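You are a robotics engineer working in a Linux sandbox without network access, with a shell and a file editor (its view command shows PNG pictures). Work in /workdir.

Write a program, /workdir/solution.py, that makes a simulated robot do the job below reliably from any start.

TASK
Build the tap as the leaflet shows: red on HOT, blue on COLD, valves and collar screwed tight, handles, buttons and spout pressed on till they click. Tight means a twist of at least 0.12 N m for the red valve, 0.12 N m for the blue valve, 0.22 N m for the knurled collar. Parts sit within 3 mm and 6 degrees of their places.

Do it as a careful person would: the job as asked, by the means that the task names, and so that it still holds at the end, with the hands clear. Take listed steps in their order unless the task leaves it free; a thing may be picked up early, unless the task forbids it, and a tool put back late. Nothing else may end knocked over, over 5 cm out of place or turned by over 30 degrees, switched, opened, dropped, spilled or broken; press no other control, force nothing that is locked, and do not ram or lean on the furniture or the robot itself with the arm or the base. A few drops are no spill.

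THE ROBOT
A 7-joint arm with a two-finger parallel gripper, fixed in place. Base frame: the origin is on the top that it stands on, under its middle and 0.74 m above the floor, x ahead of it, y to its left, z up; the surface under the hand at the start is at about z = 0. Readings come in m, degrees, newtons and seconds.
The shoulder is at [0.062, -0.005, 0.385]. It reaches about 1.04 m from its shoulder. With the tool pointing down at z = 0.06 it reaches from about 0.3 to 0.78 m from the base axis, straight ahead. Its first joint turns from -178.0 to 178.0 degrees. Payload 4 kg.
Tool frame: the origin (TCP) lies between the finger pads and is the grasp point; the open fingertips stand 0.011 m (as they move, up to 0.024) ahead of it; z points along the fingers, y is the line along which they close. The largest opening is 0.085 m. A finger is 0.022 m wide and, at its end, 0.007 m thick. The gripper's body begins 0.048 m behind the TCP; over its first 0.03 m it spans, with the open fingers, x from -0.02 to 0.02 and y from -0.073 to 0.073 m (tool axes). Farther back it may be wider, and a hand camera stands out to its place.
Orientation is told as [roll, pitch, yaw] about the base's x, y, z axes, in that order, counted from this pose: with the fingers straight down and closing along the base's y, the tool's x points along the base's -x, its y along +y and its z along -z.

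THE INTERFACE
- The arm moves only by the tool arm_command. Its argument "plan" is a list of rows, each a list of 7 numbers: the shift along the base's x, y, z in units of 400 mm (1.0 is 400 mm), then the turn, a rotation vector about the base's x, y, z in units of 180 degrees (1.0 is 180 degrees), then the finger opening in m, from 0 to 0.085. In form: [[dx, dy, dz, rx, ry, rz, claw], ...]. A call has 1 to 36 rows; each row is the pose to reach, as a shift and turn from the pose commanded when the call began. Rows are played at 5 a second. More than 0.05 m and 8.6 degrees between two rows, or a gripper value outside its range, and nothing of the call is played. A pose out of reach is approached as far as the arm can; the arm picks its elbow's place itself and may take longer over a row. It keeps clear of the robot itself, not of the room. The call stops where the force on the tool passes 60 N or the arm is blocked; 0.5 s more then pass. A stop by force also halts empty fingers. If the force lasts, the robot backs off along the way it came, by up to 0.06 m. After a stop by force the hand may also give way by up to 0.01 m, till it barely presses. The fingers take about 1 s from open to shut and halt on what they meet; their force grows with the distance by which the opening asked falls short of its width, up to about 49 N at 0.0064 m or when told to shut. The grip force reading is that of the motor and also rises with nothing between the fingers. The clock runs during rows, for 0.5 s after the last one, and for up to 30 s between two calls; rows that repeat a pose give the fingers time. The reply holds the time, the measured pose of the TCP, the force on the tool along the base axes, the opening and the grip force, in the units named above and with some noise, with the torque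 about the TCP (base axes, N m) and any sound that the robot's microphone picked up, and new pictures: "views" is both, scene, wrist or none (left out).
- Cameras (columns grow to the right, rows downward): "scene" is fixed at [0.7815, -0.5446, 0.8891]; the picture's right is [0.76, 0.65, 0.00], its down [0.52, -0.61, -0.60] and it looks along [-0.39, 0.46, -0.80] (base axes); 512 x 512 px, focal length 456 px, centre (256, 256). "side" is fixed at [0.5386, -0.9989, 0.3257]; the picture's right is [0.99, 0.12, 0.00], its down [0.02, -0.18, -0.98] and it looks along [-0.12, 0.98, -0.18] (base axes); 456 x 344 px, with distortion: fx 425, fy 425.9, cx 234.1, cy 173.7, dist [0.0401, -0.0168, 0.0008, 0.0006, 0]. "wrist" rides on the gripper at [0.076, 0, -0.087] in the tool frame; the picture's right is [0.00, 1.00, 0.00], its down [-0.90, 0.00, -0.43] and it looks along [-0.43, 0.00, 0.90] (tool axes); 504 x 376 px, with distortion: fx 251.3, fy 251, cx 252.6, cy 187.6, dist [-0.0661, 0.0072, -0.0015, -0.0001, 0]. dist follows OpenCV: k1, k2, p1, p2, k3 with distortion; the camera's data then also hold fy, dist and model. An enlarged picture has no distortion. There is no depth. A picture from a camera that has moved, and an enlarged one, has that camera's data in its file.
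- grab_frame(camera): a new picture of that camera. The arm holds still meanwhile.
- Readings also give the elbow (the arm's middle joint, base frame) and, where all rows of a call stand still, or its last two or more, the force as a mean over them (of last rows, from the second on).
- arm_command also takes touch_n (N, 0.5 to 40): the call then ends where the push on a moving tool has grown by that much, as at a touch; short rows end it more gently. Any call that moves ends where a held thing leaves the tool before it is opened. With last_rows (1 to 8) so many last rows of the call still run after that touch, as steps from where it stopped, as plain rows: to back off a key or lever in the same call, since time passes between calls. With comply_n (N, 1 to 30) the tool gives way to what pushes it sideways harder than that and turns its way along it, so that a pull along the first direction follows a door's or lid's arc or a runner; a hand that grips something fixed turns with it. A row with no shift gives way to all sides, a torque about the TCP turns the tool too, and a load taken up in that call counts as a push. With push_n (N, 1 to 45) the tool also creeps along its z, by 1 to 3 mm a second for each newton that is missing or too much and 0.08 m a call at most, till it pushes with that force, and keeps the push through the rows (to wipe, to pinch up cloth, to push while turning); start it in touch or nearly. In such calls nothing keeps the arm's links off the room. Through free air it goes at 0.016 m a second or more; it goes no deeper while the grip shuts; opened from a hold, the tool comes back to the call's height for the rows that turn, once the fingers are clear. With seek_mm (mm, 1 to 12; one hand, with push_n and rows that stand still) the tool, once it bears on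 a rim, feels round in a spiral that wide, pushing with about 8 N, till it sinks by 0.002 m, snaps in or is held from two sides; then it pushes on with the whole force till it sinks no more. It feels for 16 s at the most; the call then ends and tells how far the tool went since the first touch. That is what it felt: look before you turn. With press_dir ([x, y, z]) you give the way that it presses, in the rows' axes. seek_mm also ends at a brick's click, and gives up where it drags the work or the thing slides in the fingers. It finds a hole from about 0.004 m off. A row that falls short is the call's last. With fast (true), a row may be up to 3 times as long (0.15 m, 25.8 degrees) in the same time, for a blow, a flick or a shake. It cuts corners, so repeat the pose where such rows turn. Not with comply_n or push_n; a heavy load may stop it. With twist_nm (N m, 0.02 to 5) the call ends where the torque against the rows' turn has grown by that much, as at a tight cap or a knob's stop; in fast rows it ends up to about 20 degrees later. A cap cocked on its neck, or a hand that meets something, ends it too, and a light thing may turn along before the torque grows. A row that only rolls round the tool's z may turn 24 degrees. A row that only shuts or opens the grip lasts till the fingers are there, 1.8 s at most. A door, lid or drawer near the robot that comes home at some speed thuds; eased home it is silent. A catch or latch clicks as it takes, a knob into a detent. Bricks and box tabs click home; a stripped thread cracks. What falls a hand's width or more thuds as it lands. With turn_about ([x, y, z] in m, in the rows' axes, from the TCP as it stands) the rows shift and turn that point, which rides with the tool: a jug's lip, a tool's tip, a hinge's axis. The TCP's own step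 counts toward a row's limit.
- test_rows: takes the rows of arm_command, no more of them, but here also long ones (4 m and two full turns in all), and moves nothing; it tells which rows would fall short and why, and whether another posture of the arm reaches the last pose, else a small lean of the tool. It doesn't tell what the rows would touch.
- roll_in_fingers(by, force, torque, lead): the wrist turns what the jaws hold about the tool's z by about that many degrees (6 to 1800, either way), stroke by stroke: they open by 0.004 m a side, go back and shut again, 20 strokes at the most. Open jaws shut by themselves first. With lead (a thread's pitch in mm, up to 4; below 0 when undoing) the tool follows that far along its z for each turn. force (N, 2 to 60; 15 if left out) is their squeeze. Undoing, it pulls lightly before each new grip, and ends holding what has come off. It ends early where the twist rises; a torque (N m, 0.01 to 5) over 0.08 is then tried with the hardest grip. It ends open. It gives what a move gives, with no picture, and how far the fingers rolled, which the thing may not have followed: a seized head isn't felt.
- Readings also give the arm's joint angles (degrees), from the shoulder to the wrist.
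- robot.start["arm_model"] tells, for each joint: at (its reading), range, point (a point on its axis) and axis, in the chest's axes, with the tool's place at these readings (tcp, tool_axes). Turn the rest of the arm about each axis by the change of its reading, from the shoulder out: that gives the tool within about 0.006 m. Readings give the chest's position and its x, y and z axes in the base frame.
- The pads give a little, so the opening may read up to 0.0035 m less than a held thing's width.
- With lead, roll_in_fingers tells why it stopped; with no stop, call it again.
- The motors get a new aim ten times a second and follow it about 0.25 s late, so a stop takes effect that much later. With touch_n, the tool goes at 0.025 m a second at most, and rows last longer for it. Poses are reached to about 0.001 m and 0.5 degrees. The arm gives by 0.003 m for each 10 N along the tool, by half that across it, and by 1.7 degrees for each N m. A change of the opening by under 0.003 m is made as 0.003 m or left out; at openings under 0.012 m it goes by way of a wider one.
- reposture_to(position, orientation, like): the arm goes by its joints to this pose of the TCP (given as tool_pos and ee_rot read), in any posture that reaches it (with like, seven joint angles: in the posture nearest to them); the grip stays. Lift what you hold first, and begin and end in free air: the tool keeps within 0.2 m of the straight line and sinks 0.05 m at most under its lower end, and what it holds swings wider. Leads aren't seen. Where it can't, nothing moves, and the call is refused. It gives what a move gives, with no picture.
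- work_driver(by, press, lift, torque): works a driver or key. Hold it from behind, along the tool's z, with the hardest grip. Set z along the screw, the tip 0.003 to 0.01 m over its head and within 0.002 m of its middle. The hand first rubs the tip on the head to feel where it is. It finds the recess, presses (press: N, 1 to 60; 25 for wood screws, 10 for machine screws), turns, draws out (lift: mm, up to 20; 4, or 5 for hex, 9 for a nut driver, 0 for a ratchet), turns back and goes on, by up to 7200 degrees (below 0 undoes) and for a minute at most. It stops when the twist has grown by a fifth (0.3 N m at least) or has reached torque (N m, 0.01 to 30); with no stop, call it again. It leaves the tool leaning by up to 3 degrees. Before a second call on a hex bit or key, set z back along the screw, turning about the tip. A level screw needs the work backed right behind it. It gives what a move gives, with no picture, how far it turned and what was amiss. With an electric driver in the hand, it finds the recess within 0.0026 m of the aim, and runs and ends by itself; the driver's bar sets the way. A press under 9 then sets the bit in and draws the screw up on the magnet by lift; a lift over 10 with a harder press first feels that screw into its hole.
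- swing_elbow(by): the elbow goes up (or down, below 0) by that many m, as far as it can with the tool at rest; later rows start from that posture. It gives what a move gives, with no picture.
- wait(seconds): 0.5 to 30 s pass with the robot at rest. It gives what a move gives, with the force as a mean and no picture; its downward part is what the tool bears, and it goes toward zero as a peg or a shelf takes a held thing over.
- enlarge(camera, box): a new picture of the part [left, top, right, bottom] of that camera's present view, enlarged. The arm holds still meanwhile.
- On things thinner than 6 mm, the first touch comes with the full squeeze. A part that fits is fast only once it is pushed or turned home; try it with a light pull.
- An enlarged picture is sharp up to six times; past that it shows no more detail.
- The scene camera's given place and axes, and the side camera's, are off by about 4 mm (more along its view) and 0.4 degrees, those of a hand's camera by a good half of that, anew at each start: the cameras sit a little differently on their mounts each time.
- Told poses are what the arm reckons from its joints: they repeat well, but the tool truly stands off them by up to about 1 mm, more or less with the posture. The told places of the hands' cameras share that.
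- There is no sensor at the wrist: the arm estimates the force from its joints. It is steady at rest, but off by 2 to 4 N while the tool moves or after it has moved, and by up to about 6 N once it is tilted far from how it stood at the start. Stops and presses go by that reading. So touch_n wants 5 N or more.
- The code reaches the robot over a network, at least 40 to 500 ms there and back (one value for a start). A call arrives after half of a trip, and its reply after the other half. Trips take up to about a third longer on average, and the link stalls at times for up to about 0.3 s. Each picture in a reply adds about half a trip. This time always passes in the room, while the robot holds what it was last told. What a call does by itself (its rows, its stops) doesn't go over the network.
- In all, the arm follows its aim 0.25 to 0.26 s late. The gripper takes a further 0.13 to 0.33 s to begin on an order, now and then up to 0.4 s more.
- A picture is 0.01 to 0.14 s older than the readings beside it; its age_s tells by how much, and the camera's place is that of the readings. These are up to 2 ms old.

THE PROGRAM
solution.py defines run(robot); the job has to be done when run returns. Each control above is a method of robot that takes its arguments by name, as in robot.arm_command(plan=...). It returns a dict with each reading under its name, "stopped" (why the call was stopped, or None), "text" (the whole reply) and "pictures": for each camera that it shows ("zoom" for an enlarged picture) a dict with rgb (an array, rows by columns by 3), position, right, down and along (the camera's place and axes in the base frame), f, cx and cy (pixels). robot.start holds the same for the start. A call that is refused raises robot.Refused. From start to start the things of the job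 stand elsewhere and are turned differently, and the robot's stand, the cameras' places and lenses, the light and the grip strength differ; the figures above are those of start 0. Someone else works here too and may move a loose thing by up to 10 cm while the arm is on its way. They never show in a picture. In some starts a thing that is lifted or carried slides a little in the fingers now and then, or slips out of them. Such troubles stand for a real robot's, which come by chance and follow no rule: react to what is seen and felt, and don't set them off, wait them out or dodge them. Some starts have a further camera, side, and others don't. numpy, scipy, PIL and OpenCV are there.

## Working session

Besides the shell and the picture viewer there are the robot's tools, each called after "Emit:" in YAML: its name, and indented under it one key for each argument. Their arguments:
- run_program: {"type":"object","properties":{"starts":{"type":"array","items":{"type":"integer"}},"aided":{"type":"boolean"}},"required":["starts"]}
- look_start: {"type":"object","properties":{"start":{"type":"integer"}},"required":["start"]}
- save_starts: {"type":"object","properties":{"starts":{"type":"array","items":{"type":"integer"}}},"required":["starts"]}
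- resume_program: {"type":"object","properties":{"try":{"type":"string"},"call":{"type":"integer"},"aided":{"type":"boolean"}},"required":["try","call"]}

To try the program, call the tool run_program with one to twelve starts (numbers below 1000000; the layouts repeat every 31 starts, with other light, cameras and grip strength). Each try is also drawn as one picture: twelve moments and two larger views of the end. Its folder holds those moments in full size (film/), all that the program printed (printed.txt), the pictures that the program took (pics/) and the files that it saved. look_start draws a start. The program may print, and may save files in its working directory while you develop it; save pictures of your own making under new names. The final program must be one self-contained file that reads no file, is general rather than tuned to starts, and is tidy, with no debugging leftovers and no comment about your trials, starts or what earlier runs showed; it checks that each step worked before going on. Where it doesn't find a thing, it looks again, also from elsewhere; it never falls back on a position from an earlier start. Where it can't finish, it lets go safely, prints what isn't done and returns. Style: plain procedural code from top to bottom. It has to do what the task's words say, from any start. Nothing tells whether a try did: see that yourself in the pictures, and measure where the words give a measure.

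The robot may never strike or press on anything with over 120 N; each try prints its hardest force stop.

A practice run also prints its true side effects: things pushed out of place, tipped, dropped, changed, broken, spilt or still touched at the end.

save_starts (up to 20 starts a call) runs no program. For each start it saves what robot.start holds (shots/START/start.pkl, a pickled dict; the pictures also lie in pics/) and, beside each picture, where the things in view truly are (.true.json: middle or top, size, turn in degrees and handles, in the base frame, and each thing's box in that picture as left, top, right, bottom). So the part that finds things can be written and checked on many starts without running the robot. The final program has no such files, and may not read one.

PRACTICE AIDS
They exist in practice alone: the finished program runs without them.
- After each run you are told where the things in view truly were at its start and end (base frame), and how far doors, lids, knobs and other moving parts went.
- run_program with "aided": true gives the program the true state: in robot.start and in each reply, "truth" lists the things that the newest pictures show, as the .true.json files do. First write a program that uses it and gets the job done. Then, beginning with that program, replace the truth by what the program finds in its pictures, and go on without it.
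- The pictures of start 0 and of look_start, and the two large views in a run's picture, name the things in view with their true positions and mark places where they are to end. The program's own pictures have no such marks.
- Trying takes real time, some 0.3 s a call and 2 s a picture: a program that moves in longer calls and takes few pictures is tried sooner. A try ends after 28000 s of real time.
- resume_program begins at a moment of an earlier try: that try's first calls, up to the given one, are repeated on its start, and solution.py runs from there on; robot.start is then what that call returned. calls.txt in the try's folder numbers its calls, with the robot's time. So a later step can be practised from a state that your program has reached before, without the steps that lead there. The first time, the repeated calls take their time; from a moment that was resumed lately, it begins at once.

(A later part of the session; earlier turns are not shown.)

```bash
cd /workdir; cat src/e_look.py src/f_plan.py
```

```text
# ---------------------------------------------------------------- finding

LIKE_ENOUGH = 0.45


def new_camera(name, picture):
    pose = camera_pose(picture)
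    return SimpleNamespace(
        mount=inverse(now.tool) @ pose if name == 'wrist' else pose, fix=np.eye(4), grey=common_colour(picture['rgb']),
        lens=np.array([[picture['f'], 0, picture['cx']], [0, picture['f'], picture['cy']], [0, 0, 1]]),
        distortion=np.array(picture.get('dist', np.zeros(5))), size=np.array(picture['rgb'].shape[1::-1], float))


def look(name, point=None, window=0.0):
    """A new view through a camera: all of it, or a window of that height round a point."""
    camera = now.cameras[name]
    middle = half = camera.size / 2
    if point is not None:
        pose = (now.tool if name == 'wrist' else np.eye(4)) @ camera.mount @ camera.fix
        local = np.maximum(carry(inverse(pose), point), (-1, -1, 0.02))
        half = half * np.clip(window * camera.lens[0, 0] * norm(local) / local[2] ** 2 / camera.size[1], 1 / 6, 1)
        middle = cv2.projectPoints(local, np.zeros(3), np.zeros(3), camera.lens, camera.distortion)[0].ravel()
        middle = np.clip(middle, half, camera.size - half)
    box = np.clip([middle - half, middle + half], 0, camera.size).ravel()
    picture = now.robot.enlarge(camera=name, box=box.tolist())['pictures']['zoom']
    boxes = arm_boxes(now.joints, now.width)[:9 if name == 'wrist' else None] / MM
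    arm = placed(joined(*[block(*box.T, PLAIN) for box in boxes]), now.tool)
    view = new_view(picture, camera_pose(picture) @ camera.fix, camera.grey, arm)
    view.camera = name
    hide(view, arm, 2)
    return view


def other_meshes(*left_out):
    meshes = [placed(thing.rough, thing.pose) for thing in known_things(*left_out)]
    if now.held and all(now.held is not thing for thing in left_out):
        meshes.append(placed(now.held.rough, now.tool @ now.hold))
    return meshes


def on_table(points):
    if now.tap.pose is None:
        return norm(points) < 1.1
    return (abs(carry(inverse(now.tap.pose), points)[:, :2]) < (0.65, 0.42)).all(1)


def likeness(views, thing, pose, play, start, axes=np.eye(4)):
    """Fit a thing near that pose. Returns how like the pictures it is, from 0 to 1, and the fitted pose."""
    others = other_meshes(thing)
    pose, edges = fit(views, thing.mesh, pose, play, start, axes, others)
    return min(edges, colour_match(views[0], placed(thing.mesh, pose), others) + 0.15), pose


def examine(views, thing, poses, reach):
    """The best fit for a thing that rests within reach of one of these poses, and its likeness."""
    pose = best_match(views, thing, poses, thing.step / 2, reach)[1]
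    poses = [turn_about(centre_of(thing, pose), Z, yaw) @ pose for yaw in (0, -3, 3, -6, 6)]
    pose = best_match(views, thing, poses, thing.step / 3, 2 * thing.step)[1]
    tip = {'valve': 5, 'spout': 2, 'tap': 0.1, 'leaflet': 0.1}.get(thing.kind, 1.5)
    return likeness(views, thing, pose, [4 * MM, 4 * MM, 1.5 * MM, tip, tip, 4], thing.step)


def moved_to(place, rests):
    return [shift(*place[:2], 0) @ rest for rest in rests]


def close_looks(view, thing, rests):
    """Close views of the likeliest places for a thing in a wide view, each with the poses to try there."""
    if thing.kind == 'leaflet':
        places = carry(now.tap.pose, [(x, y, 0) for x in (-0.2, 0, 0.2) for y in (0.2, 0.4)])
    else:
        places = blobs(view, thing.paint, centre_of(thing, rests[0])[2], thing.step, 0.8 * thing.reach, on_table)
    matches = best_first(best_match([view], thing, moved_to(place, rests), thing.step, thing.reach)
                         for place in places[:40])
    tried = [centre_of(other) for other in known_things() if other.size < 0.1]
    for score, pose in matches[:6]:
        centre = centre_of(thing, pose)
        if score > 0.2 and all(norm(centre - place) > 0.012 for place in tried):
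            tried.append(centre)
            yield look(view.camera, centre, thing.size + 0.025), moved_to(centre, rests) if thing.size < 0.1 else [pose]


def without_known(view, spared=()):
    for mesh in other_meshes():
        hide(view, mesh, 1, spared)
    return view


def find_in(camera, wanted):
    """Look for things in a camera's whole view, and make sure of each in a close view."""
    view = without_known(look(camera))
    for thing in wanted:
        facing = turn(Z, heading(now.tap.pose[:, 0]) if thing.kind == 'leaflet' else 0)
        for close, poses in close_looks(view, thing, [facing @ rest for rest in thing.rests]):
            score, pose = examine([close], thing, poses, 4 * thing.step)
            if score > LIKE_ENOUGH:
                thing.pose = pose
                hide(view, placed(thing.rough, pose), 1)
                break


def view_from_above(point, distance, earlier=()):
    """Take the wrist camera to where it has a free view down on a point, and another one than it had earlier.

    Returns whether it got there.
    """
    mount, points, poses, costs = now.cameras['wrist'].mount, obstacles(), [], []
    for side, tilt in itertools.product(range(-180, 180, 30), (0, 15, 30, 45, 60)):
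        tool = hand_pose(point, heading(point - SHOULDER) + side, tilt) @ shift(-carry(mount, distance * Z))
        seen = carry(inverse(tool @ mount), points)
        blocked = ((norm(seen[:, :2]) < 0.02) & (seen[:, 2] < distance - 0.03)).any()
        alike = any(angle_between((tool @ mount)[:3, 2], point - view.pose[:3, 3]) < 32 for view in earlier)
        poses.append(tool)
        costs.append(abs(side) / 90 + 4 * blocked + 8 * alike)
    try:
        go_to_any(poses, costs)
    except Mishap as mishap:
        print(f'looking: {mishap}')
        return False
    return True


def lookouts(hint=None):
    """Move the arm over more and more of the table, and name the cameras to look through meanwhile."""
    yield 'scene'
    places = [(carry(now.tap.pose, (x, y, 0)), 0.42) for y in (0.12, -0.2) for x in (0, -0.33, 0.33)]
    if hint is not None:
        places = sorted(places + [(hint * (1, 1, 0), 0.34)], key=lambda place: norm(place[0] - hint))
    for index, (place, distance) in enumerate(places):
        if view_from_above(place, distance):
            yield from ('wrist', 'scene') if index % 2 == 0 else ('wrist',)


def find(wanted):
    for camera in lookouts():
        find_in(camera, [thing for thing in wanted if thing.pose is None])
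        if all(thing.pose is not None for thing in wanted):
            break


def on_column(part, point):
    """Whether a point is at or over the top of the column that a part goes on."""
    x, y, z = carry(inverse(now.tap.pose), point)
    return math.hypot(x - part.x, y) < 0.04 and z > 0.06


def inside_tap(part, pose):
    """Whether a pose would have a part within the tap's board, or lower on a column than it can get."""
    x, y, z = carry(inverse(now.tap.pose), centre_of(part, pose))
    lowest = part.home + middle_of(part.mesh)[2] - 5 * MM if abs(x - part.x) < 0.02 else 0.07
    in_column = math.hypot(wrapped(x, 0.09), y) < 0.02 and z < lowest and part.kind != 'spout'
    return abs(x) < 0.14 and abs(y) < 0.05 and (z < 0.022 or in_column)


def refined(views, part, pose):
    """Likeness and pose of a part that is roughly in that pose in some views."""
    for degrees in (9, 6, 4):
        poses = [turn_about(centre_of(part, pose), axis, degrees) @ pose for axis in (0 * X, X, -X, Y, -Y, Z, -Z)]
        pose = search(views, part.rough, poses, part.step / 2, grid(part.step / 2, part.step, part.step))[0][1]
    return likeness(views, part, pose, [3 * MM] * 3 + [6] * 3, part.step)


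def distinct(part, poses):
    """The first few of some poses that are clearly turned differently."""
    axes, chosen = (0, 2) if part.kind == 'spout' else (2,), []
    for pose in poses:
        if all(max(angle_between(pose[:3, axis], other[:3, axis]) for axis in axes) > 33 for other in chosen):
            chosen.append(pose)
    return chosen[:5]


def pin_down(part, point):
    """Measure from two sides a part that lies near a point in any way at all, if it is there."""
    part.pose, part.last_seen, views, reach = None, point, [], 0.015 + part.size / 4
    spread_fingers(0.085)
    poses = [shift(point) @ attitude for attitude in attitudes(part)]
    for rise in (0, reach):
        if not view_from_above(point, 0.2 + part.size, views):
            return
        view = look('wrist', point, part.size + 0.07)
        views.append(view if on_column(part, point) else without_known(view, (WOOD, PLAIN)))
        matches = search(views, part.rough, poses, 0.6 * part.step, grid(part.step, reach, rise))
        poses = [pose for _, pose in matches if not inside_tap(part, pose)][:100]
    rests = moved_to(point, part.rests + part.tumbles)
    rests = [pose for _, pose in search(views, part.rough, rests, part.step / 2, grid(part.step / 2, reach))]
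    fits = ([examine(views, part, [pose], part.step) for pose in distinct(part, rests)]
            + [refined(views, part, pose) for pose in distinct(part, poses)])
    for score, pose in best_first(fits):
        if score > LIKE_ENOUGH and carry(pose, part.points)[:, 2].min() > -5 * MM and not inside_tap(part, pose):
            part.pose = pose
            break


def sightings(camera, part):
    """The two likeliest places for a part in a camera's view, however it may lie."""
    matches = []
    for close, poses in close_looks(without_known(look(camera), (WOOD, PLAIN)), part, part.rests + part.tumbles):
        matches.append(best_match([without_known(close, (WOOD, PLAIN))], part, poses, part.step / 2, 4 * part.step))
    return [centre_of(part, pose) for score, pose in best_first(matches)[:2] if score > 0.25]


def find_again(part):
    """Look for a part that was dropped or moved; first on its column, if that is where it was last."""
    hint, tried = part.last_seen, []
    if hint is not None and on_column(part, hint):
        pin_down(part, carry(now.tap.pose @ shift(part.x, 0, part.landing), middle_of(part.mesh)))
    for camera in lookouts(hint) if part.pose is None else ():
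        for point in sightings(camera, part):
            if part.pose is None and all(norm(point - other) > 0.015 for other in tried):
                tried.append(point)
                pin_down(part, point)
        if part.pose is not None:
            break
    if part.pose is None:
        part.last_seen = hint
        raise Mishap('it was not found')


def find_tap():
    """Find the tap in the scene camera's view and tell its HOT side by the labels; the arm makes way if need be."""
    tap, labels = now.tap, labels_mesh()
    for side in (None, 0, -60, 60):
        if side is not None:
            move(lifted(now.tool, max(0.4 - now.tool[2, 3], 0)))
            swing(np.array([side, -5, 0, 95, 0, 90, 0]))
        tap.pose = None
        find_in('scene', [tap])
        if tap.pose is not None:
            view = look('scene', centre_of(tap), 0.3)
            ways = [tap.pose, tap.pose @ turn(Z, 180)]
            inks = [ink_share(view, placed(labels, pose)) for pose in ways]
            if max(inks) > 2 * min(inks) + 0.03:
                tap.pose = ways[np.argmax(inks)]
                return
    tap.pose = None
    raise Mishap('the tap was not found')


def correct_camera(views, play, sway, start):
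    """Fit the tap and the camera's mount together."""
    told = views[0].pose
    body = body_mesh(32) if views[0].camera == 'wrist' else now.tap.mesh
    now.tap.pose, edges = fit(views, body, now.tap.pose, play, start, others=other_meshes(now.tap), sway=sway)
    camera = now.cameras[views[0].camera]
    camera.fix = camera.fix @ inverse(told) @ views[0].pose
    return edges


def measure_tap():
    """Look at the tap from all round, to learn its place and how the cameras truly sit."""
    tap, views = now.tap, []
    tap.pose = shift(*tap.pose[:2, 3], 0) @ turn(Z, heading(tap.pose[:, 0]))
    set_fingers(0.085)
    outwards = heading(tap.pose[:3, 3] - SHOULDER)
    for side, tilt in ((-120, 0), (0, 0), (120, 0), (60, -30)):
        options = list(itertools.product((0, -20, 20, -40, 40), (0.16, 0.2, 0.25)))
        go_to_any([hand_pose(carry(tap.pose, (0, 0, 0.06)), outwards + side + more, tilt) @ shift(0, 0, 0.06 - height)
                   for more, height in options], [abs(more) / 10 + 30 * height for more, height in options])
        if not views:
            tap.pose = best_match([look('wrist')], tap, [tap.pose], 1.5 * MM, 0.025)[1]
        views += [look('wrist', carry(tap.pose, (x, 0, 0.05)), 0.085) for x in (-0.09, 0, 0.09)]
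    if correct_camera(views, [5 * MM, 5 * MM, 0, 0, 0, 1], [3 * MM] * 3 + [0.4] * 3, 3 * MM) < 0.3:
        raise Mishap('the tap does not look as it should')
    views = [look('scene', carry(tap.pose, (x, 0, 0.03)), 0.18) for x in (-0.07, 0.07)]
    correct_camera(views, [0] * 6, [6 * MM] * 3 + [0.4] * 3, 8 * MM)


def get_to_know_the_table():
    find_tap()
    find([now.leaflet])
    measure_tap()
    if now.leaflet.pose is not None:
        score, pose = examine([look('scene')], now.leaflet, [now.leaflet.pose], 0.03)
        if score > LIKE_ENOUGH:
            now.leaflet.pose = pose
    order = ['spout', 'rack', 'handle', 'collar', 'shroud', 'valve', 'button', 'liner']
    wanted = sorted([thing for thing in now.things if thing.kind in order], key=lambda thing: order.index(thing.kind))
    find(wanted)
    if wanted[0].pose is not None:
        now.holder.pose = shift(*wanted[0].pose[:2, 3], 0) @ turn(Z, heading(wanted[0].pose[:, 0]))


# ---------------------------------------------------------------- choosing grips

LIFT = 0.055


def grips(part, pose):
    """Ways to hold a part that rests in that pose: a cost, the tool's pose and the waist."""
    for place in part.waists:
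        across = pose[:3, :3] @ place.across
        if abs(across[2]) > 0.4:
            continue
        down = unit(across[2] * across - Z)
        level = shift(carry(pose, place.centre))
        level[:3, :3] = np.c_[np.cross(across, down), across, down]
        for tilt in (0, 15, -15, 30, -30, 45, -45, 60):
            sine, cosine = abs(math.sin(math.radians(tilt))), math.cos(math.radians(tilt))
            half = min(22 * MM, place.depth / (sine + 1e-9)) / 2
            behind_tips = (place.depth - half * sine) / cosine
            on_pad = (np.sign(tilt) * (half - 11 * MM), 0, fingertip(place.width) - behind_tips)
            leaning = turn(Y, tilt) @ shift(-np.array(on_pad))
            for aside, up in itertools.product((0, 4, -4, 7, -7), (0, 0.45)):
                tool = level @ shift(aside * MM, 0, -up * place.depth) @ leaning
                x, _, z = carry(inverse(tool) @ pose, place.bearing).T
                if np.minimum(11 * MM - abs(x), fingertip(place.width) - z).max() > 2.5 * MM:
                    yield place.cost + (aside / 4) ** 2 + 3 * up, tool, place


def way_off(part, tool):
    """The direction in which the open hand leaves a part. A finger under the spout's arch cannot go straight up."""
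    return -tool[:3, 2] if part.kind == 'spout' else Z


def tightness(gap):
    return 5 * (1 - gap / (8 * MM)) ** 2


def finger_room(tool, joints, width, rise, own, others, way=Z):
    """Cost of coming along a line to a pose between things and shutting the fingers there, and the best opening."""
    shut = arm_boxes(joints, width)
    most = clearance(tool, shut, others, 8 * MM) if headroom(tool, shut) > MM else 0
    points, best = np.concatenate([own, others]), (MM, None)
    for spare in (16 * MM, 10 * MM, 6 * MM):
        gap, boxes = min(most, spare / 2), arm_boxes(joints, width + spare)
        for distance in (0, 0.012, 0.03, rise):
            if gap > best[0]:
                gap = clearance(shift(distance * way) @ tool, boxes, points, gap)
        if gap > best[0]:
            best = (gap, width + spare)
    if best[1] and has_way_out(shift(rise * way) @ tool, joints, others):
        return tightness(best[0]), best[1]
    return math.inf, None


def stack_top(part):
    """Height of the column that a part goes on, with what is on it already."""
    below = [other for other in now.parts if other.done and other.x == part.x]
    return max([0.07 if part.x else 0.082] + [other.home + other.mesh['faces'][..., 2].max() for other in below])


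def seats(part):
    """The poses in which a part may come to rest on the tap, and how far over them it hovers first."""
    poses = [now.tap.pose @ shift(part.x, 0, part.landing) @ turn(Z, spin) for spin in part.spins]
    return poses, stack_top(part) + 0.03 - part.landing


def choose_put(part, hold, width, targets, rise, start, others):
    """The best of some poses to put a part in that is held in this way, and its cost."""
    def judge(option):
        target, tool, joints = option
        fall = np.clip(1.5 * MM - headroom(tool, arm_boxes(joints, width)), 0, 8 * MM)
        target, tool = lifted(target, fall), lifted(tool, fall)
        cost, opening = finger_room(tool, joints, width, rise, carry(target, part.points), others, way_off(part, tool))
        return cost + fall / (2 * MM), SimpleNamespace(target=target, joints=joints, opening=opening, rise=rise)

    options = []
    for target in targets:
        tool = target @ inverse(hold)
        cost, joints = awkwardness(tool, rise, start) if tool[2, 2] < -0.4 else (math.inf, None)
        options.append((cost, (target, tool, joints)))
    return cheapest(options, judge, 1)


def choose_grip(part, pose, targets_for, others):
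    """The best grip on a part in that pose that also lets it be put in one of the poses from targets_for."""
    def judge(option):
        tool, place, joints = option
        if clearance(tool, arm_boxes(joints, place.width + 3 * MM), own, MM) == 0:
            return math.inf, None
        cost, opening = finger_room(tool, joints, place.width, LIFT, own, others)
        hold = inverse(tool) @ pose
        if opening:
            cost += choose_put(part, hold, place.width, *targets_for(tool, place), joints, others)[0]
        return cost, SimpleNamespace(hold=hold, width=place.width, joints=joints, opening=opening)

    own, options = carry(pose, part.points), []
    for extra, tool, place in grips(part, pose):
        cost, joints = awkwardness(tool, LIFT, now.joints)
        options.append((cost + extra, (tool, place, joints)))
    return cheapest(options, judge, 1.5)[1]


def grip_for_seat(part, pose, others):
    on_tap, rise = seats(part)
    return choose_grip(part, pose, lambda _, place: (on_tap if norm(place.centre[:2]) < 5 * MM else [], rise), others)


def can_grip(part, pose, others):
    return choose_grip(part, pose, lambda *_: ([pose], LIFT), others) is not None


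def free_spots(part, others):
    """A few places on the table with room all round, in easy reach and away from its edges."""
    offsets = np.array(list(itertools.product(np.arange(-0.5, 0.51, 0.025), np.arange(-0.3, 0.2, 0.025), [0])))
    spots, others = carry(now.tap.pose, offsets) * (1, 1, 0), others[::3]
    room = np.array([(norm(others[:, :2] - spot[:2]) - 0.7 * np.minimum(others[:, 2], 0.15)).min() for spot in spots])
    costs = (5 * abs(norm((spots - SHOULDER)[:, :2]) - 0.52) + norm(spots - centre_of(part)) + 2 * norm(offsets)
             + 10 * np.maximum(0.2 - spots[:, 0], 0) + 60 * np.maximum(0.035 + part.size / 2 - room, 0))
    for _ in range(3):
        spot = spots[np.argmin(costs)]
        costs[norm(spots - spot) < 0.1] = math.inf
        yield spot


def table_poses(part, pose, spot, across=X, tilt=None):
    """Poses at a spot in which to put a part down: as it lies in that pose, or tipped about the fingers' line."""
    attitudes = [shift(-pose[:3, 3]) @ pose]
    if tilt is not None:
        change = angle_between(pose[:3, 2], Z) - tilt
        attitudes = [turn(across, way * change) @ attitudes[0] for way in (1, -1)]
    rests = [resting(part.solid, attitude, 0) for attitude in attitudes
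             if tilt is None or abs(angle_between(attitude[:3, 2], Z) - tilt) < 12]
    return [shift(spot) @ turn(Z, yaw) @ rest for rest in rests for yaw in ROUND]


def grip_for_righting(part, pose, spot, others):
    """A grip by which a part in that pose can be put down more upright at a spot, and the poses for that.

    A part that stands on its head goes on its side first; a handle is let go where it topples the right way.
    """
    def righted(tool, _=None):
        return table_poses(part, pose, spot, tool[:3, 1], goal), LIFT

    tilt = angle_between(pose[:3, 2], Z)
    goals = [0] if tilt < 105 else [tilt - 103] if part.kind == 'handle' else [90, 103]
    for goal in goals if tilt > 10 and part.kind not in ('valve', 'spout') else ():
        grip = choose_grip(part, pose, righted, others)
        if grip:
            return grip, righted(pose @ inverse(grip.hold))[0]
    return None, []


def plan_pick(part):
    """A grip that takes a part to the tap, or else to a free spot where it lies more upright or is easier to grip."""
    def leads_on(pose):
        return grip_for_seat(part, pose, others) or grip_for_righting(part, pose, spot, others)[0]

    others = obstacles(part)
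    grip, part.detour = grip_for_seat(part, part.pose, others), []
    if grip or not can_grip(part, part.pose, others):
        return grip
    for spot in free_spots(part, others):
        grip, part.detour = grip_for_righting(part, part.pose, spot, others)
        if not grip:
            poses = table_poses(part, part.pose, spot)
            part.detour = list(filter(leads_on, poses[::2])) or poses
            grip = choose_grip(part, part.pose, lambda *_: (part.detour, LIFT), others)
        if grip:
            return grip
    return None


def slides_for(part, others):
    """Shifts over the table by which a part runs into nothing, with costs.

    Best is one that leads away from what the part touches, to where it can be gripped.
    """
    own, tree = carry(part.pose, part.points), KDTree(others)
    for way, length in itertools.product(circle(16), (0.05, 0.1)):
        path = np.arange(0, length + MM, 5 * MM)[:, None, None] * way
        gaps = np.minimum(tree.query(own + path, distance_upper_bound=0.04)[0], 0.04)
        crowding = (1 - ramp(gaps, 0, 5 * MM)).sum(1)
        rubbing, pose = crowding[1:].max() / (crowding[0] + 1), shift(length * way) @ part.pose
        if rubbing < 1.5:
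            cost = (15 * rubbing + 20 * length - 300 * gaps[-1].min()
                    + 10 * norm(centre_of(part, pose) - centre_of(now.tap)))
            yield cost + (0 if can_grip(part, pose, others) else 20 + 3 * now.repeats * now.dice.random()), length * way


def drawn_back(tool):
    """The pose from which the fingertips come to a place along their own line, under whatever hangs over it."""
    return lifted(tool, 0.01) @ shift(0, 0, -LIFT)


def plan_drag(part):
    """Where to set the shut fingertips on a part, in which posture, and how to draw it to where it has more room."""
    def judge(option):
        tool, joints, slide = option
        end = shift(slide) @ tool
        way = [drawn_back(tool), lifted(tool, 0.01), lifted(tool, -3 * MM), shift(slide / 2) @ tool, end,
               lifted(end, 0.01), drawn_back(end)]
        boxes = arm_boxes(joints, 0)
        if headroom(tool, boxes) < 8 * MM or not all(can_stay_in(joints, pose) for pose in way):
            return math.inf, None
        gap = min(clearance(pose, boxes, others, 8 * MM) for pose in way)
        return tightness(gap) if gap > MM and has_way_out(way[0], joints, others) else math.inf, option

    own, others, options = carry(part.pose, part.points), obstacles(part), []
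    top, slides = own[own[:, 2] > own[:, 2].max() - 2 * MM].mean(0), list(slides_for(part, others))
    for side, tilt, spin in itertools.product(ROUND, (0, 20, 40, 55), (0, 90, 180, 270)):
        tool = hand_pose(top, side, tilt) @ turn(Z, spin)
        tool = tool @ shift(*np.sign(tool[2, :2].round(2)) * (11 * MM, 7 * MM), -fingertip(0))
        jams_in_bore = part.kind == 'liner' and abs(tool[2, 0]) < 0.3
        cost, joints = awkwardness(drawn_back(tool), 0, now.joints)
        options += [(cost + more, (tool, joints, slide)) for more, slide in slides if not jams_in_bore]
    return cheapest(options, judge)[1]
```

```bash
cd /workdir; cat src/g_job.py src/h_run.py; cat dev/hooks.py
```

```text
# ---------------------------------------------------------------- handling a part

def with_letter(view, part, pose):
    """A button's pose with x along its letter's right; other parts keep theirs."""
    if part.kind != 'button':
        return pose
    degrees, sureness = letter_turn(view, pose, part.paint)
    return pose @ turn(Z, wrapped(degrees, 360 / len(part.spins))) if sureness > 0.5 else pose


def lose(part, reason):
    part.last_seen, part.pose = now.tool[:3, 3] if now.held else centre_of(part), None
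    now.held = None
    raise Mishap(reason)


def close_views(part, pose, border):
    """Close views of a part. The wrist camera sees the spout edge on, so for that the scene camera looks too."""
    cameras = ('wrist', 'scene') if part.kind == 'spout' else ('wrist',)
    return [look(camera, centre_of(part, pose), part.size + border) for camera in cameras]


def look_again(part):
    """Measure a loose part from close by."""
    views = close_views(part, part.pose, 0.04)
    score, pose = examine(views, part, [part.pose], 0.012)
    if score < LIKE_ENOUGH:
        lose(part, 'it is not where it was')
    part.pose = with_letter(views[0], part, pose)


def reach_down(tool):
    for _ in range(3):
        move(tool, step=0.005, touch_n=12)
        if now.stop or miss(tool) < 2 * MM:
            break
    if miss(tool) > 3 * MM:
        move(lifted(tool, LIFT))
        raise Mishap('the fingers met something on the way down')


def drag_clear(part):
    """Draw a part that has no room for the fingers away from what stands round it."""
    tool, joints, slide = plan_drag(part) or (None, None, None)
    if tool is None:
        lose(part, 'there is no room to grip it')
    set_fingers(0)
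    travel(drawn_back(tool), joints)
    settle(lifted(tool, 0.01))
    move(lifted(tool, -6 * MM), step=2 * MM, touch_n=6)
    move(lifted(now.aim, -2.5 * MM))
    move(shift(slide) @ now.aim, step=4 * MM, touch_n=20)
    move(lifted(now.aim, 0.012))
    move(drawn_back(shift(slide) @ tool))
    pin_down(part, centre_of(part) + slide)


def pick_up(part):
    for _ in range(4):
        grip, planned = plan_pick(part), part.pose
        if not grip:
            return drag_clear(part)
        spread_fingers(grip.opening)
        travel(lifted(part.pose @ inverse(grip.hold), LIFT), grip.joints)
        look_again(part)
        if part.kind == 'button':
            grip.hold = grip.hold @ turn(Z, heading((inverse(planned) @ part.pose)[:, 0]))
        tool, others = part.pose @ inverse(grip.hold), obstacles(part)
        targets = (part.detour, LIFT) if part.detour else seats(part)
        opening = finger_room(tool, now.joints, grip.width, LIFT, carry(part.pose, part.points), others)[1]
        if (opening and miss(lifted(tool, LIFT)) < 0.012
                and choose_put(part, grip.hold, grip.width, *targets, now.joints, others)[1]):
            break
    else:
        raise Mishap('no grip suits it')
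    set_fingers(opening)
    settle(lifted(tool, 0.03))
    reach_down(tool)
    set_fingers(0)
    if not -5 * MM < now.width - grip.width < 2.5 * MM:
        set_fingers(opening)
        move(lifted(tool, LIFT))
        raise Mishap('the fingers did not close on it')
    now.held, now.hold, now.held_width = part, inverse(now.tool) @ part.pose, now.width
    now.tries, now.clicked = 0, False
    now.hold[1, 3] = grip.hold[1, 3]
    room = KDTree(others).query(carry(lifted(part.pose, LIFT), part.points))[0].min()
    move(lifted(tool, LIFT if room > 5 * MM or part.kind == 'spout' else 0.03), step=0.02)


def check_hold(part):
    if now.width < 3 * MM:
        lose(part, 'it slipped out of the fingers')


def measure_hold(part, more_views=()):
    """See how the part truly sits between the fingers. Returns whether it could be made out."""
    def fitted(pose, play):
        play = [3 * MM] * 3 + [3] * 3 if part.kind == 'spout' else play
        return fit([*views, *more_views], part.mesh, pose, play, 2 * MM, now.tool, other_meshes(part))

    check_hold(part)
    expected = now.tool @ now.hold
    views = close_views(part, expected, 0.02)
    pose, edges = fitted(expected, [2 * MM, 0.3 * MM, MM, 1, 2, 1])
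    if edges < 0.6:
        pads = carry(now.tool, (0, 0, fingertip(now.width) - 8 * MM))
        turned_poses = [turn_about(pads, now.tool[:3, 1], degrees) @ expected for degrees in range(-40, 41, 5)]
        slides = grid(1.5 * MM, 0.014)[:, [0, 2, 1]] @ now.tool[:3, :3].T
        slid = search(views, part.rough, turned_poses, part.step / 2, slides)[0][1]
        slid = refined(views, part, slid)[1] if part.kind == 'spout' else slid
        slid, found = fitted(slid, [3 * MM, 0.3 * MM, 3 * MM, 1, 6, 2])
        pose, edges = (slid, found) if found > edges + 0.03 else (pose, edges)
    if edges > 0.35:
        now.hold = inverse(now.tool) @ with_letter(views[0], part, pose)
    return edges > 0.35


def column_in(view, part):
    """The tap's pose, corrected by where this view shows the column that a part goes on."""
    below = [other for other in now.parts if other.done and other.x == part.x]
    stack = joined(column_mesh(part.x / MM, 32),
                   *[placed(other.mesh, inverse(now.tap.pose) @ other.pose) for other in below])
    pose, edges = fit([view], stack, now.tap.pose, [MM, MM, 0.1 * MM, 0, 0, 0], 1.5 * MM,
                      others=other_meshes(now.tap, *below))
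    return pose if edges > 0.3 else now.tap.pose


def let_go(part, opening, rise):
    """Ease off, open the fingers and lift the hand."""
    ease_off()
    part.pose, now.held = now.tool @ now.hold, None
    set_fingers(opening)
    move(shift(rise * way_off(part, now.aim)) @ now.aim, step=0.02)


def put_on_table(part):
    """Put the held part down on a free spot: as planned, else upright, else as it lay."""
    def choices():
        yield part.detour
        for spot in free_spots(part, others):
            if part.kind not in ('valve', 'spout'):
                yield table_poses(part, now.tool @ now.hold, spot, now.tool[:3, 1], 0)
            yield table_poses(part, part.pose, spot)

    check_hold(part)
    others = obstacles()
    puts = (choose_put(part, now.hold, now.held_width, targets, LIFT, now.joints, others)[1] for targets in choices())
    put = next(filter(None, puts), None)
    if not put:
        raise Mishap('there is no room to put it down')
    travel(lifted(put.target, LIFT) @ inverse(now.hold), put.joints)
    measure_hold(part)
    tool = put.target @ inverse(now.hold)
    move(lifted(tool, 0.015))
    move(lifted(tool, -4 * MM), step=2 * MM, touch_n=6)
    check_hold(part)
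    let_go(part, put.opening, LIFT)
    part.last_seen, part.pose = centre_of(part), None


def press_home(deep_enough=-math.inf):
    """Push harder and harder on what the hand bears on, till it clicks or the hand is that low."""
    for force in (30, 45, 45, None):
        if force:
            push_down(force)
        else:
            move(lifted(now.aim, -3 * MM), step=MM, touch_n=12)
        if now.clicked or now.tool[2, 3] < deep_enough:
            break


def line_up(part, put):
    """Hover over the column till the wrist camera shows the part right above it. Returns the tool's pose to go to."""
    travel(lifted(put.target, put.rise) @ inverse(now.hold), put.joints)
    for _ in range(3):
        view = look('wrist', carry(now.tap.pose, (part.x, 0, stack_top(part) - 0.005)), 0.085)
        if not measure_hold(part, [view]):
            raise Mishap('it cannot be made out between the fingers')
        target = column_in(view, part) @ inverse(now.tap.pose) @ put.target
        tool = target @ inverse(now.hold)
        put.opening = finger_room(tool, now.joints, now.held_width, put.rise, carry(target, part.points), obstacles(),
                                  way_off(part, tool))[1]
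        if miss(lifted(tool, put.rise)) > 0.02 or not put.opening:
            break
        if miss(lifted(tool, put.rise)) < 4 * MM:
            return tool
        move(lifted(tool, put.rise))
    raise Mishap('it sits differently in the fingers')


def put_on_tap(part, put):
    """Lower the held part on to its column. A button is only set down, for it must click with one even push.

    The spout is pressed home at once, in the grip, which may slide down it meanwhile.
    """
    tool, slack = line_up(part, put), 2.5 * MM if part.kind in ('button', 'liner') else 6 * MM
    settle(lifted(tool, put.rise - 0.026))
    move(lifted(tool, 0.5 * MM if part.kind == 'button' else -3 * MM), step=2 * MM, touch_n=10)
    check_hold(part)
    if now.tool[2, 3] - tool[2, 3] > slack:
        push_down(12, seek_mm=4)
    if now.tool[2, 3] - tool[2, 3] > slack:
        move(lifted(tool, put.rise), step=0.02)
        raise Mishap('it does not go on')
    if part.kind == 'spout':
        press_home()
    now.hold = inverse(now.tool) @ lifted(put.target, part.home - part.landing if part.kind == 'spout' else 0)
    let_go(part, put.opening, max(put.rise, 0.045))


def deliver(part):
    """Take the held part to the tap or, where this grip will not do, to the table."""
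    check_hold(part)
    now.tries += 1
    put = choose_put(part, now.hold, now.held_width, *seats(part), now.joints, obstacles())[1]
    if put and now.tries <= 3 and not part.detour:
        put_on_tap(part, put)
    else:
        put_on_table(part)
        pin_down(part, part.last_seen)


def stand_over(part, turned_by=0):
    """Bring the open hand upright over a part on the tap."""
    spread_fingers(max(now.opening, 0.05))
    above = carry(now.tap.pose, (part.x, 0, carry(part.pose, part.points)[:, 2].max() + 0.05))
    turns = np.arange(-180, 180, 15)
    go_to_any([hand_pose(above, heading(now.tool[:, 0]) + turned_by + more) for more in turns], abs(turns) / 100)


def inspect(part):
    """Measure how a part sits on its column."""
    views = close_views(part, lifted(part.pose, -0.01), 0.05)
    tap = column_in(views[0], part)
    spins = range(0, 60, 15) if part.kind == 'valve' else [0]
    guesses = [lifted(part.pose, rise) @ turn(Z, spin) for spin in spins for rise in (0, 3 * MM, -3 * MM)]
    score, pose = best_first(likeness(views, part, guess, [MM, MM, 2 * MM, 2, 2, 5], 2 * MM) for guess in guesses)[0]
    if score > LIKE_ENOUGH:
        part.pose = now.tap.pose @ inverse(tap) @ with_letter(views[0], part, pose)
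    return score > LIKE_ENOUGH


def sits(part, height):
    """Whether a part stands on its column, rightly turned and no higher than that."""
    if part.pose is None or now.held:
        return False
    pose = inverse(now.tap.pose @ shift(part.x, 0, 0)) @ part.pose
    twist = abs(wrapped(heading(pose[:, 0]), 360 / len(part.spins))) if part.spins is not ROUND else 0
    return (norm(pose[:2, 3]) < 3 * MM and part.home - 6 * MM < pose[2, 3] < height
            and angle_between(pose[:3, 2], Z) < 6 and twist < 4)


def seen_to_sit(part, height):
    """Look at a part on the tap, and in doubt from other sides too."""
    seen = False
    for turned_by in (0, 60, 60):
        stand_over(part, turned_by)
        if inspect(part):
            seen = True
            if sits(part, height):
                return True
    if not seen:
        lose(part, 'it is not on its column')
    return False


def screw_tight(part):
    width, tips, torque = (0.0277, 23 * MM, 0.35) if part.kind == 'valve' else (0.043, 10 * MM, 0.45)
    set_fingers(width + 0.016)
    tool = hand_pose(carry(now.tap.pose, (part.x, 0, 0)), heading(now.aim[:, 0]))
    tool[2, 3] = part.pose[2, 3] + tips + fingertip(width)
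    settle(lifted(tool, 0.025))
    reach_down(tool)
    stops = 0
    for _ in range(8):
        command('roll_in_fingers', by=90 if stops else 720, force=30, torque=torque, lead=1.5)
        now.opening = now.width
        stops = stops + 1 if 'twist' in (now.stop or '') else 0
        if stops == 2:
            break
    part.pose = lifted(part.pose, now.tool[2, 3] - tool[2, 3])
    move(lifted(now.aim, 0.06))
    return stops == 2


def press_on(part):
    """Press on a part with the fingertips. The liner is home without a click."""
    opening = 0.021 if part.kind == 'liner' else 0
    set_fingers(opening)
    top = part.home + part.mesh['faces'][..., 2].max()
    tool = hand_pose(carry(now.tap.pose, (part.x, 0, top + fingertip(opening))), heading(now.aim[:, 0]))
    settle(lifted(tool, part.landing - part.home + 0.005))
    press_home(tool[2, 3] + 1.5 * MM if part.kind == 'liner' else -math.inf)
    proud = now.tool[2, 3] - tool[2, 3]
    part.pose = lifted(part.pose, now.tap.pose[2, 3] + part.home + proud - part.pose[2, 3])
    move(lifted(now.aim, 0.06))
    return proud < 3 * MM if part.kind == 'liner' else now.clicked


def fasten(part):
    """Returns whether the part was felt or heard to be fast."""
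    if part.kind in ('valve', 'collar'):
        return screw_tight(part)
    if part.kind in ('handle', 'button', 'liner'):
        return press_on(part)
    return part.kind == 'shroud' or now.clicked


def fetch(part):
    """Pick a part up and put it on the tap, or first on a better spot."""
    if not now.held:
        pick_up(part)
    if now.held:
        deliver(part)


def install(part):
    """Do one step of the leaflet, trying again after each mishap."""
    mishaps = []
    for attempt in range(24):
        now.repeats = max(mishaps.count(mishaps[-1]) - 1 if mishaps else 0, attempt // 4)
        if now.repeats > 7:
            break
        try:
            if part.pose is None:
                back_off()
                spread_fingers(0.085)
                find_again(part)
            if not sits(part, part.landing + 3 * MM) or part.kind == 'spout' and not now.clicked:
                fetch(part)
            if part.pose is None or not on_column(part, carry(part.pose, 0.03 * Z)):
                continue
            if not seen_to_sit(part, part.landing + 3 * MM):
                raise Mishap('it does not sit right')
            if not fasten(part) or not seen_to_sit(part, part.home + 3.3 * MM):
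                raise Mishap('it is not home')
            spin = heading((inverse(now.tap.pose) @ part.pose)[:, 0])
            part.pose, part.done = now.tap.pose @ shift(part.x, 0, part.home) @ turn(Z, spin), True
            return
        except Mishap as mishap:
            print(f'{part.name}: {mishap}')
            mishaps.append(str(mishap))


# ---------------------------------------------------------------- the job

def begin(robot):
    now.robot, now.clicked, now.held, now.hold, now.opening = robot, False, None, None, 0.085
    take_readings(robot.start)
    now.aim, now.aim_weight, now.repeats, now.dice = now.tool, 2, 0, np.random.default_rng(0)
    now.cameras = {name: new_camera(name, robot.start['pictures'][name]) for name in ('scene', 'wrist')}
    now.tap, now.leaflet, now.rack, now.holder = new_fixtures()
    now.parts = new_parts()
    now.things = [now.tap, now.leaflet, now.rack, now.holder, *now.parts]


def build():
    for part in now.parts:
        install(part)
        if not part.done:
            break


def withdraw():
    """Set down what is still held and take the hand up and away."""
    if now.held:
        try:
            put_on_table(now.held)
        except Mishap:
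            if now.held:
                move(lifted(now.aim, -now.tool[2, 3]), step=0.01, touch_n=6)
                let_go(now.held, now.width + 0.016, LIFT)
    back_off()


def run(robot):
    begin(robot)
    for stage in (get_to_know_the_table, build, withdraw):
        try:
            if stage is not build or now.tap.pose is not None:
                stage()
        except Mishap as mishap:
            print(mishap)
    missing = [part.name for part in now.parts if not part.done]
    print('Not done: ' + ', '.join(missing) if missing else 'The tap is built.')


# ======== development hooks
import time as _time, pickle as _pickle, os as _os
from PIL import Image as _Image
np.set_printoptions(precision=4, suppress=True, linewidth=200)
_D = SimpleNamespace(t0=_time.time(), c0=_time.process_time(), sim=0.0, n=0, calls=0, save=True)
def log(*a):
    with open('log.txt', 'a') as f:
        _print('[%4d c%-3d r%-4d cpu%-3d]' % (_D.sim, _D.calls, _time.time() - _D.t0, _time.process_time() - _D.c0), *a, file=f)
_print = print
def print(*a):
    log('PRINT', *a); _print(*a, flush=True)
def _p(pose):
    if now.tap.pose is not None: pose = inverse(now.tap.pose) @ pose
    return '(%.1f %.1f %.1f | yaw %.1f tilt %.1f)' % (*(pose[:3, 3] / MM), heading(pose[:, 0]), angle_between(pose[:3, 2], Z))
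def _overlay(view, mesh, others, tag):
    im = np.ascontiguousarray(view.rgb).copy()
    pts, n = contour(view, mesh, 4, joined(view.arm, *others))
    if len(pts):
        uv = pixels(view, pts); o, w = edge_offsets(view, uv, n, 1.0)
        for (u, v), ww in zip(uv, w):
            cv2.circle(im, (int((u - .5) * 16), int((v - .5) * 16)), 8, (0, 255, 0) if ww > 0.4 else (255, 0, 255), -1, cv2.LINE_AA, 4)
    cv2.putText(im, tag, (4, 14), 0, 0.45, (0, 0, 0), 3); cv2.putText(im, tag, (4, 14), 0, 0.45, (255, 255, 0), 1)
    _D.n += 1
    _Image.fromarray(im).save('fit_%03d.jpg' % _D.n, quality=88)
def _wrap(name, after=None, before=None):
    f = globals().get(name)
    if f is None: return
    def g(*a, **k):
        if before: before(*a, **k)
        r = f(*a, **k)
        if after: after(r, *a, **k)
        return r
    globals()[name] = g
def _cmd(_, control, aim=None, **k):
    r = _D.reply; _D.sim = r['time']; _D.calls += 1
    extra = {a: b for a, b in k.items() if a not in ('plan', 'position', 'orientation', 'like')}
    notes = [l for l in r['text'].split('\n') if l.split(':')[0] not in ('time', 'tool_pos', 'ee_rot', 'force', 'ft_torque', 'gripper_width', 'finger_force', 'joint angles', 'elbow', 'chest position', 'chest axes', 'mean force') and not l.startswith('joints allow')]
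    log('   .', control[:5], len(k.get('plan', [])), _p(now.tool @ turn(X, 180)), 'w%.1f' % (now.width / MM), 'F', now.force, 'J', np.round(now.joints).astype(int), extra or '', '>> ' + ' | '.join(notes) if notes else '')
_wrap('command', _cmd)
_wrap('take_readings', None, lambda r: setattr(_D, 'reply', r))
def _look(r, *a, **k):
    _D.calls += 1; r.number = _D.calls
    if r.camera == 'wrist':
        m = inverse(now.cameras['wrist'].mount @ now.cameras['wrist'].fix) @ inverse(now.tool) @ r.pose
        log('      look', np.round(m[:3, 3] / MM, 1), np.round(turn_between(np.eye(4), m), 2))
_wrap('look', _look)
def _fit(r, views, mesh, pose, play, start=0, axes=None, others=(), sway=None):
    if _D.save:
        for v in views: _overlay(v, placed(mesh, r[0]), others, 'c%d e%.2f' % (v.number, r[1]))
    d = inverse(pose) @ r[0]
    log('      fit #%d c%d edges %.2f moved' % (_D.n, views[0].number, r[1]), np.round((carry(r[0], middle_of(mesh)) - carry(pose, middle_of(mesh))) / MM, 1), np.round(turn_between(pose, r[0]), 1))
_wrap('fit', _fit)
_wrap('likeness', lambda r, views, thing, *a, **k: log('    like', views[0].camera, thing.name, '%.2f' % r[0], _p(r[1])))
_wrap('ink_share', lambda r, *a: log('    ink %.3f' % r))
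_wrap('letter_turn', lambda r, *a: log('    letter', r))
_wrap('correct_camera', lambda r, views, *a: log('  camera', views[0].camera, now.cameras[views[0].camera].fix[:3, 3] / MM, turn_between(np.eye(4), now.cameras[views[0].camera].fix), 'tap', now.tap.pose[:3, 3], heading(now.tap.pose[:, 0]), now.tap.pose[:3, 2]))
_wrap('find_in', lambda r, camera, wanted, *a: log('  find_in', camera, 'missing:', [t.name for t in wanted if t.pose is None]))
def _known(*a):
    for t in now.things:
        log('  KNOWN', t.name, None if t.pose is None else (centre_of(t), round(heading(t.pose[:, 0]), 1), _p(t.pose)))
_wrap('get_to_know_the_table', _known)
def _dump(tag):
    _pickle.dump({k: v for k, v in vars(now).items() if k != 'robot'}, open('state_%s_c%d.pkl' % (tag, _D.calls), 'wb'))

_wrap('install', lambda r, part: log('=== end', part.name, part.done), lambda part: (_dump('%02d' % [p.name for p in now.parts].index(part.name)), log('=== install', part.name)))
def _grip(r, part):
    if not r: return log('  plan', part.name, 'NO GRIP')
    t = part.pose @ inverse(r.hold)
    log('  plan', part.name, 'tool', _p(t @ turn(X, 180)), 'camup %.2f' % t[2, 0], 'width', r.width, 'open', r.opening, 'J', np.round(r.joints), 'detour' if part.detour else '')
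_wrap('plan_pick', _grip)
_wrap('measure_hold', lambda r, *a: log('  hold', np.round(now.hold[:3, 3] / MM, 1), np.round(now.hold[:3, 2], 3)), lambda *a: log('  hold before', np.round(now.hold[:3, 3] / MM, 1), np.round(now.hold[:3, 2], 3)))
_wrap('inspect', lambda r, part: log('  INSPECT', part.name, _p(part.pose)))
_wrap('let_go', None, lambda part, *a: log('  LETGO', part.name, _p(now.tool @ now.hold)))
_wrap('fasten', lambda r, part: log('  FASTEN', part.name, r, _p(part.pose)))
def _resume(robot, path):
    now.robot = _Proxy(robot)
    fresh = {t.name: t for t in (*new_fixtures(), *new_parts())}
    vars(now).update(_pickle.load(open(path, 'rb'))); now.repeats = 0; now.dice = np.random.default_rng(0)
    for t in now.things:
        for k, v in vars(fresh[t.name]).items():
            if k not in ('pose', 'done', 'last_seen', 'detour'): setattr(t, k, v)
    take_readings(robot.start) if 'tool_pos' in robot.start else None
    now.aim, now.aim_weight = now.tool, 0
class _Proxy:
    def __init__(s, robot): s.r = robot
    def __getattr__(s, n):
        if n == 'reposture_to':
            def h(**k):
                try: return s.r.reposture_to(**k)
                except s.r.Refused as e:
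                    log('   REFUSED', np.round(k['like']), e); raise
            return h
        if n != 'enlarge': return getattr(s.r, n)
        def g(**k):
            r = s.r.enlarge(**k); _D.sim = r.get('time', _D.sim)
            part = getattr(_D, 'part', None)
            if part is not None and now.tap.pose is not None:
                for t in r.get('truth', []):
                    if part.kind in t['name'] and (part.paint not in (RED, BLUE) or part.name.split()[0] in t['name']) and not (part.kind == 'valve' and 'shroud' in t['name']) and not (part.kind == 'spout' and 'liner' in t['name']):
                        line = 'TRUE %s %s yaw %d tilt %s' % (t['name'], np.round(carry(inverse(now.tap.pose), t['centre']) / MM, 1), round(t['yaw'] - heading(now.tap.pose[:, 0])), t['tilt'])
                        if line != getattr(_D, 'true', ''): log('      ' + line)
                        _D.true = line
            return r
        return g
def _begin(r, robot): now.robot = _Proxy(robot)
_wrap('begin', _begin)
_wrap('install', None, lambda part: setattr(_D, 'part', part))
_wrap('run', lambda r, robot: (_dump('end'), print('real', int(_time.time() - _D.t0))))
def _pin0(part, point):
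    _dump('pin'); log('  PIN', part.name, np.round(carry(inverse(now.tap.pose), point) / MM))
def _pin1(r, part, point):
    log('  PINNED', part.name, None if part.pose is None else (np.round(carry(inverse(now.tap.pose), centre_of(part)) / MM, 1), _p(part.pose)), getattr(_D, 'true', ''))
_wrap('pin_down', _pin1, _pin0)
_wrap('find_again', None, lambda part: (_dump('lost'), log('  FIND AGAIN', part.name)))
_wrap('best_route', lambda r, *a: log('    route', r and len(r[1]), a[-1]))
_wrap('best_match', lambda r, views, thing, poses, step, reach: log('      match', thing.name, '%.2f' % r[0], _p(r[1])) if thing.last_seen is not None and abs(reach - 4 * thing.step) < 1e-9 and step < thing.step else None)
```

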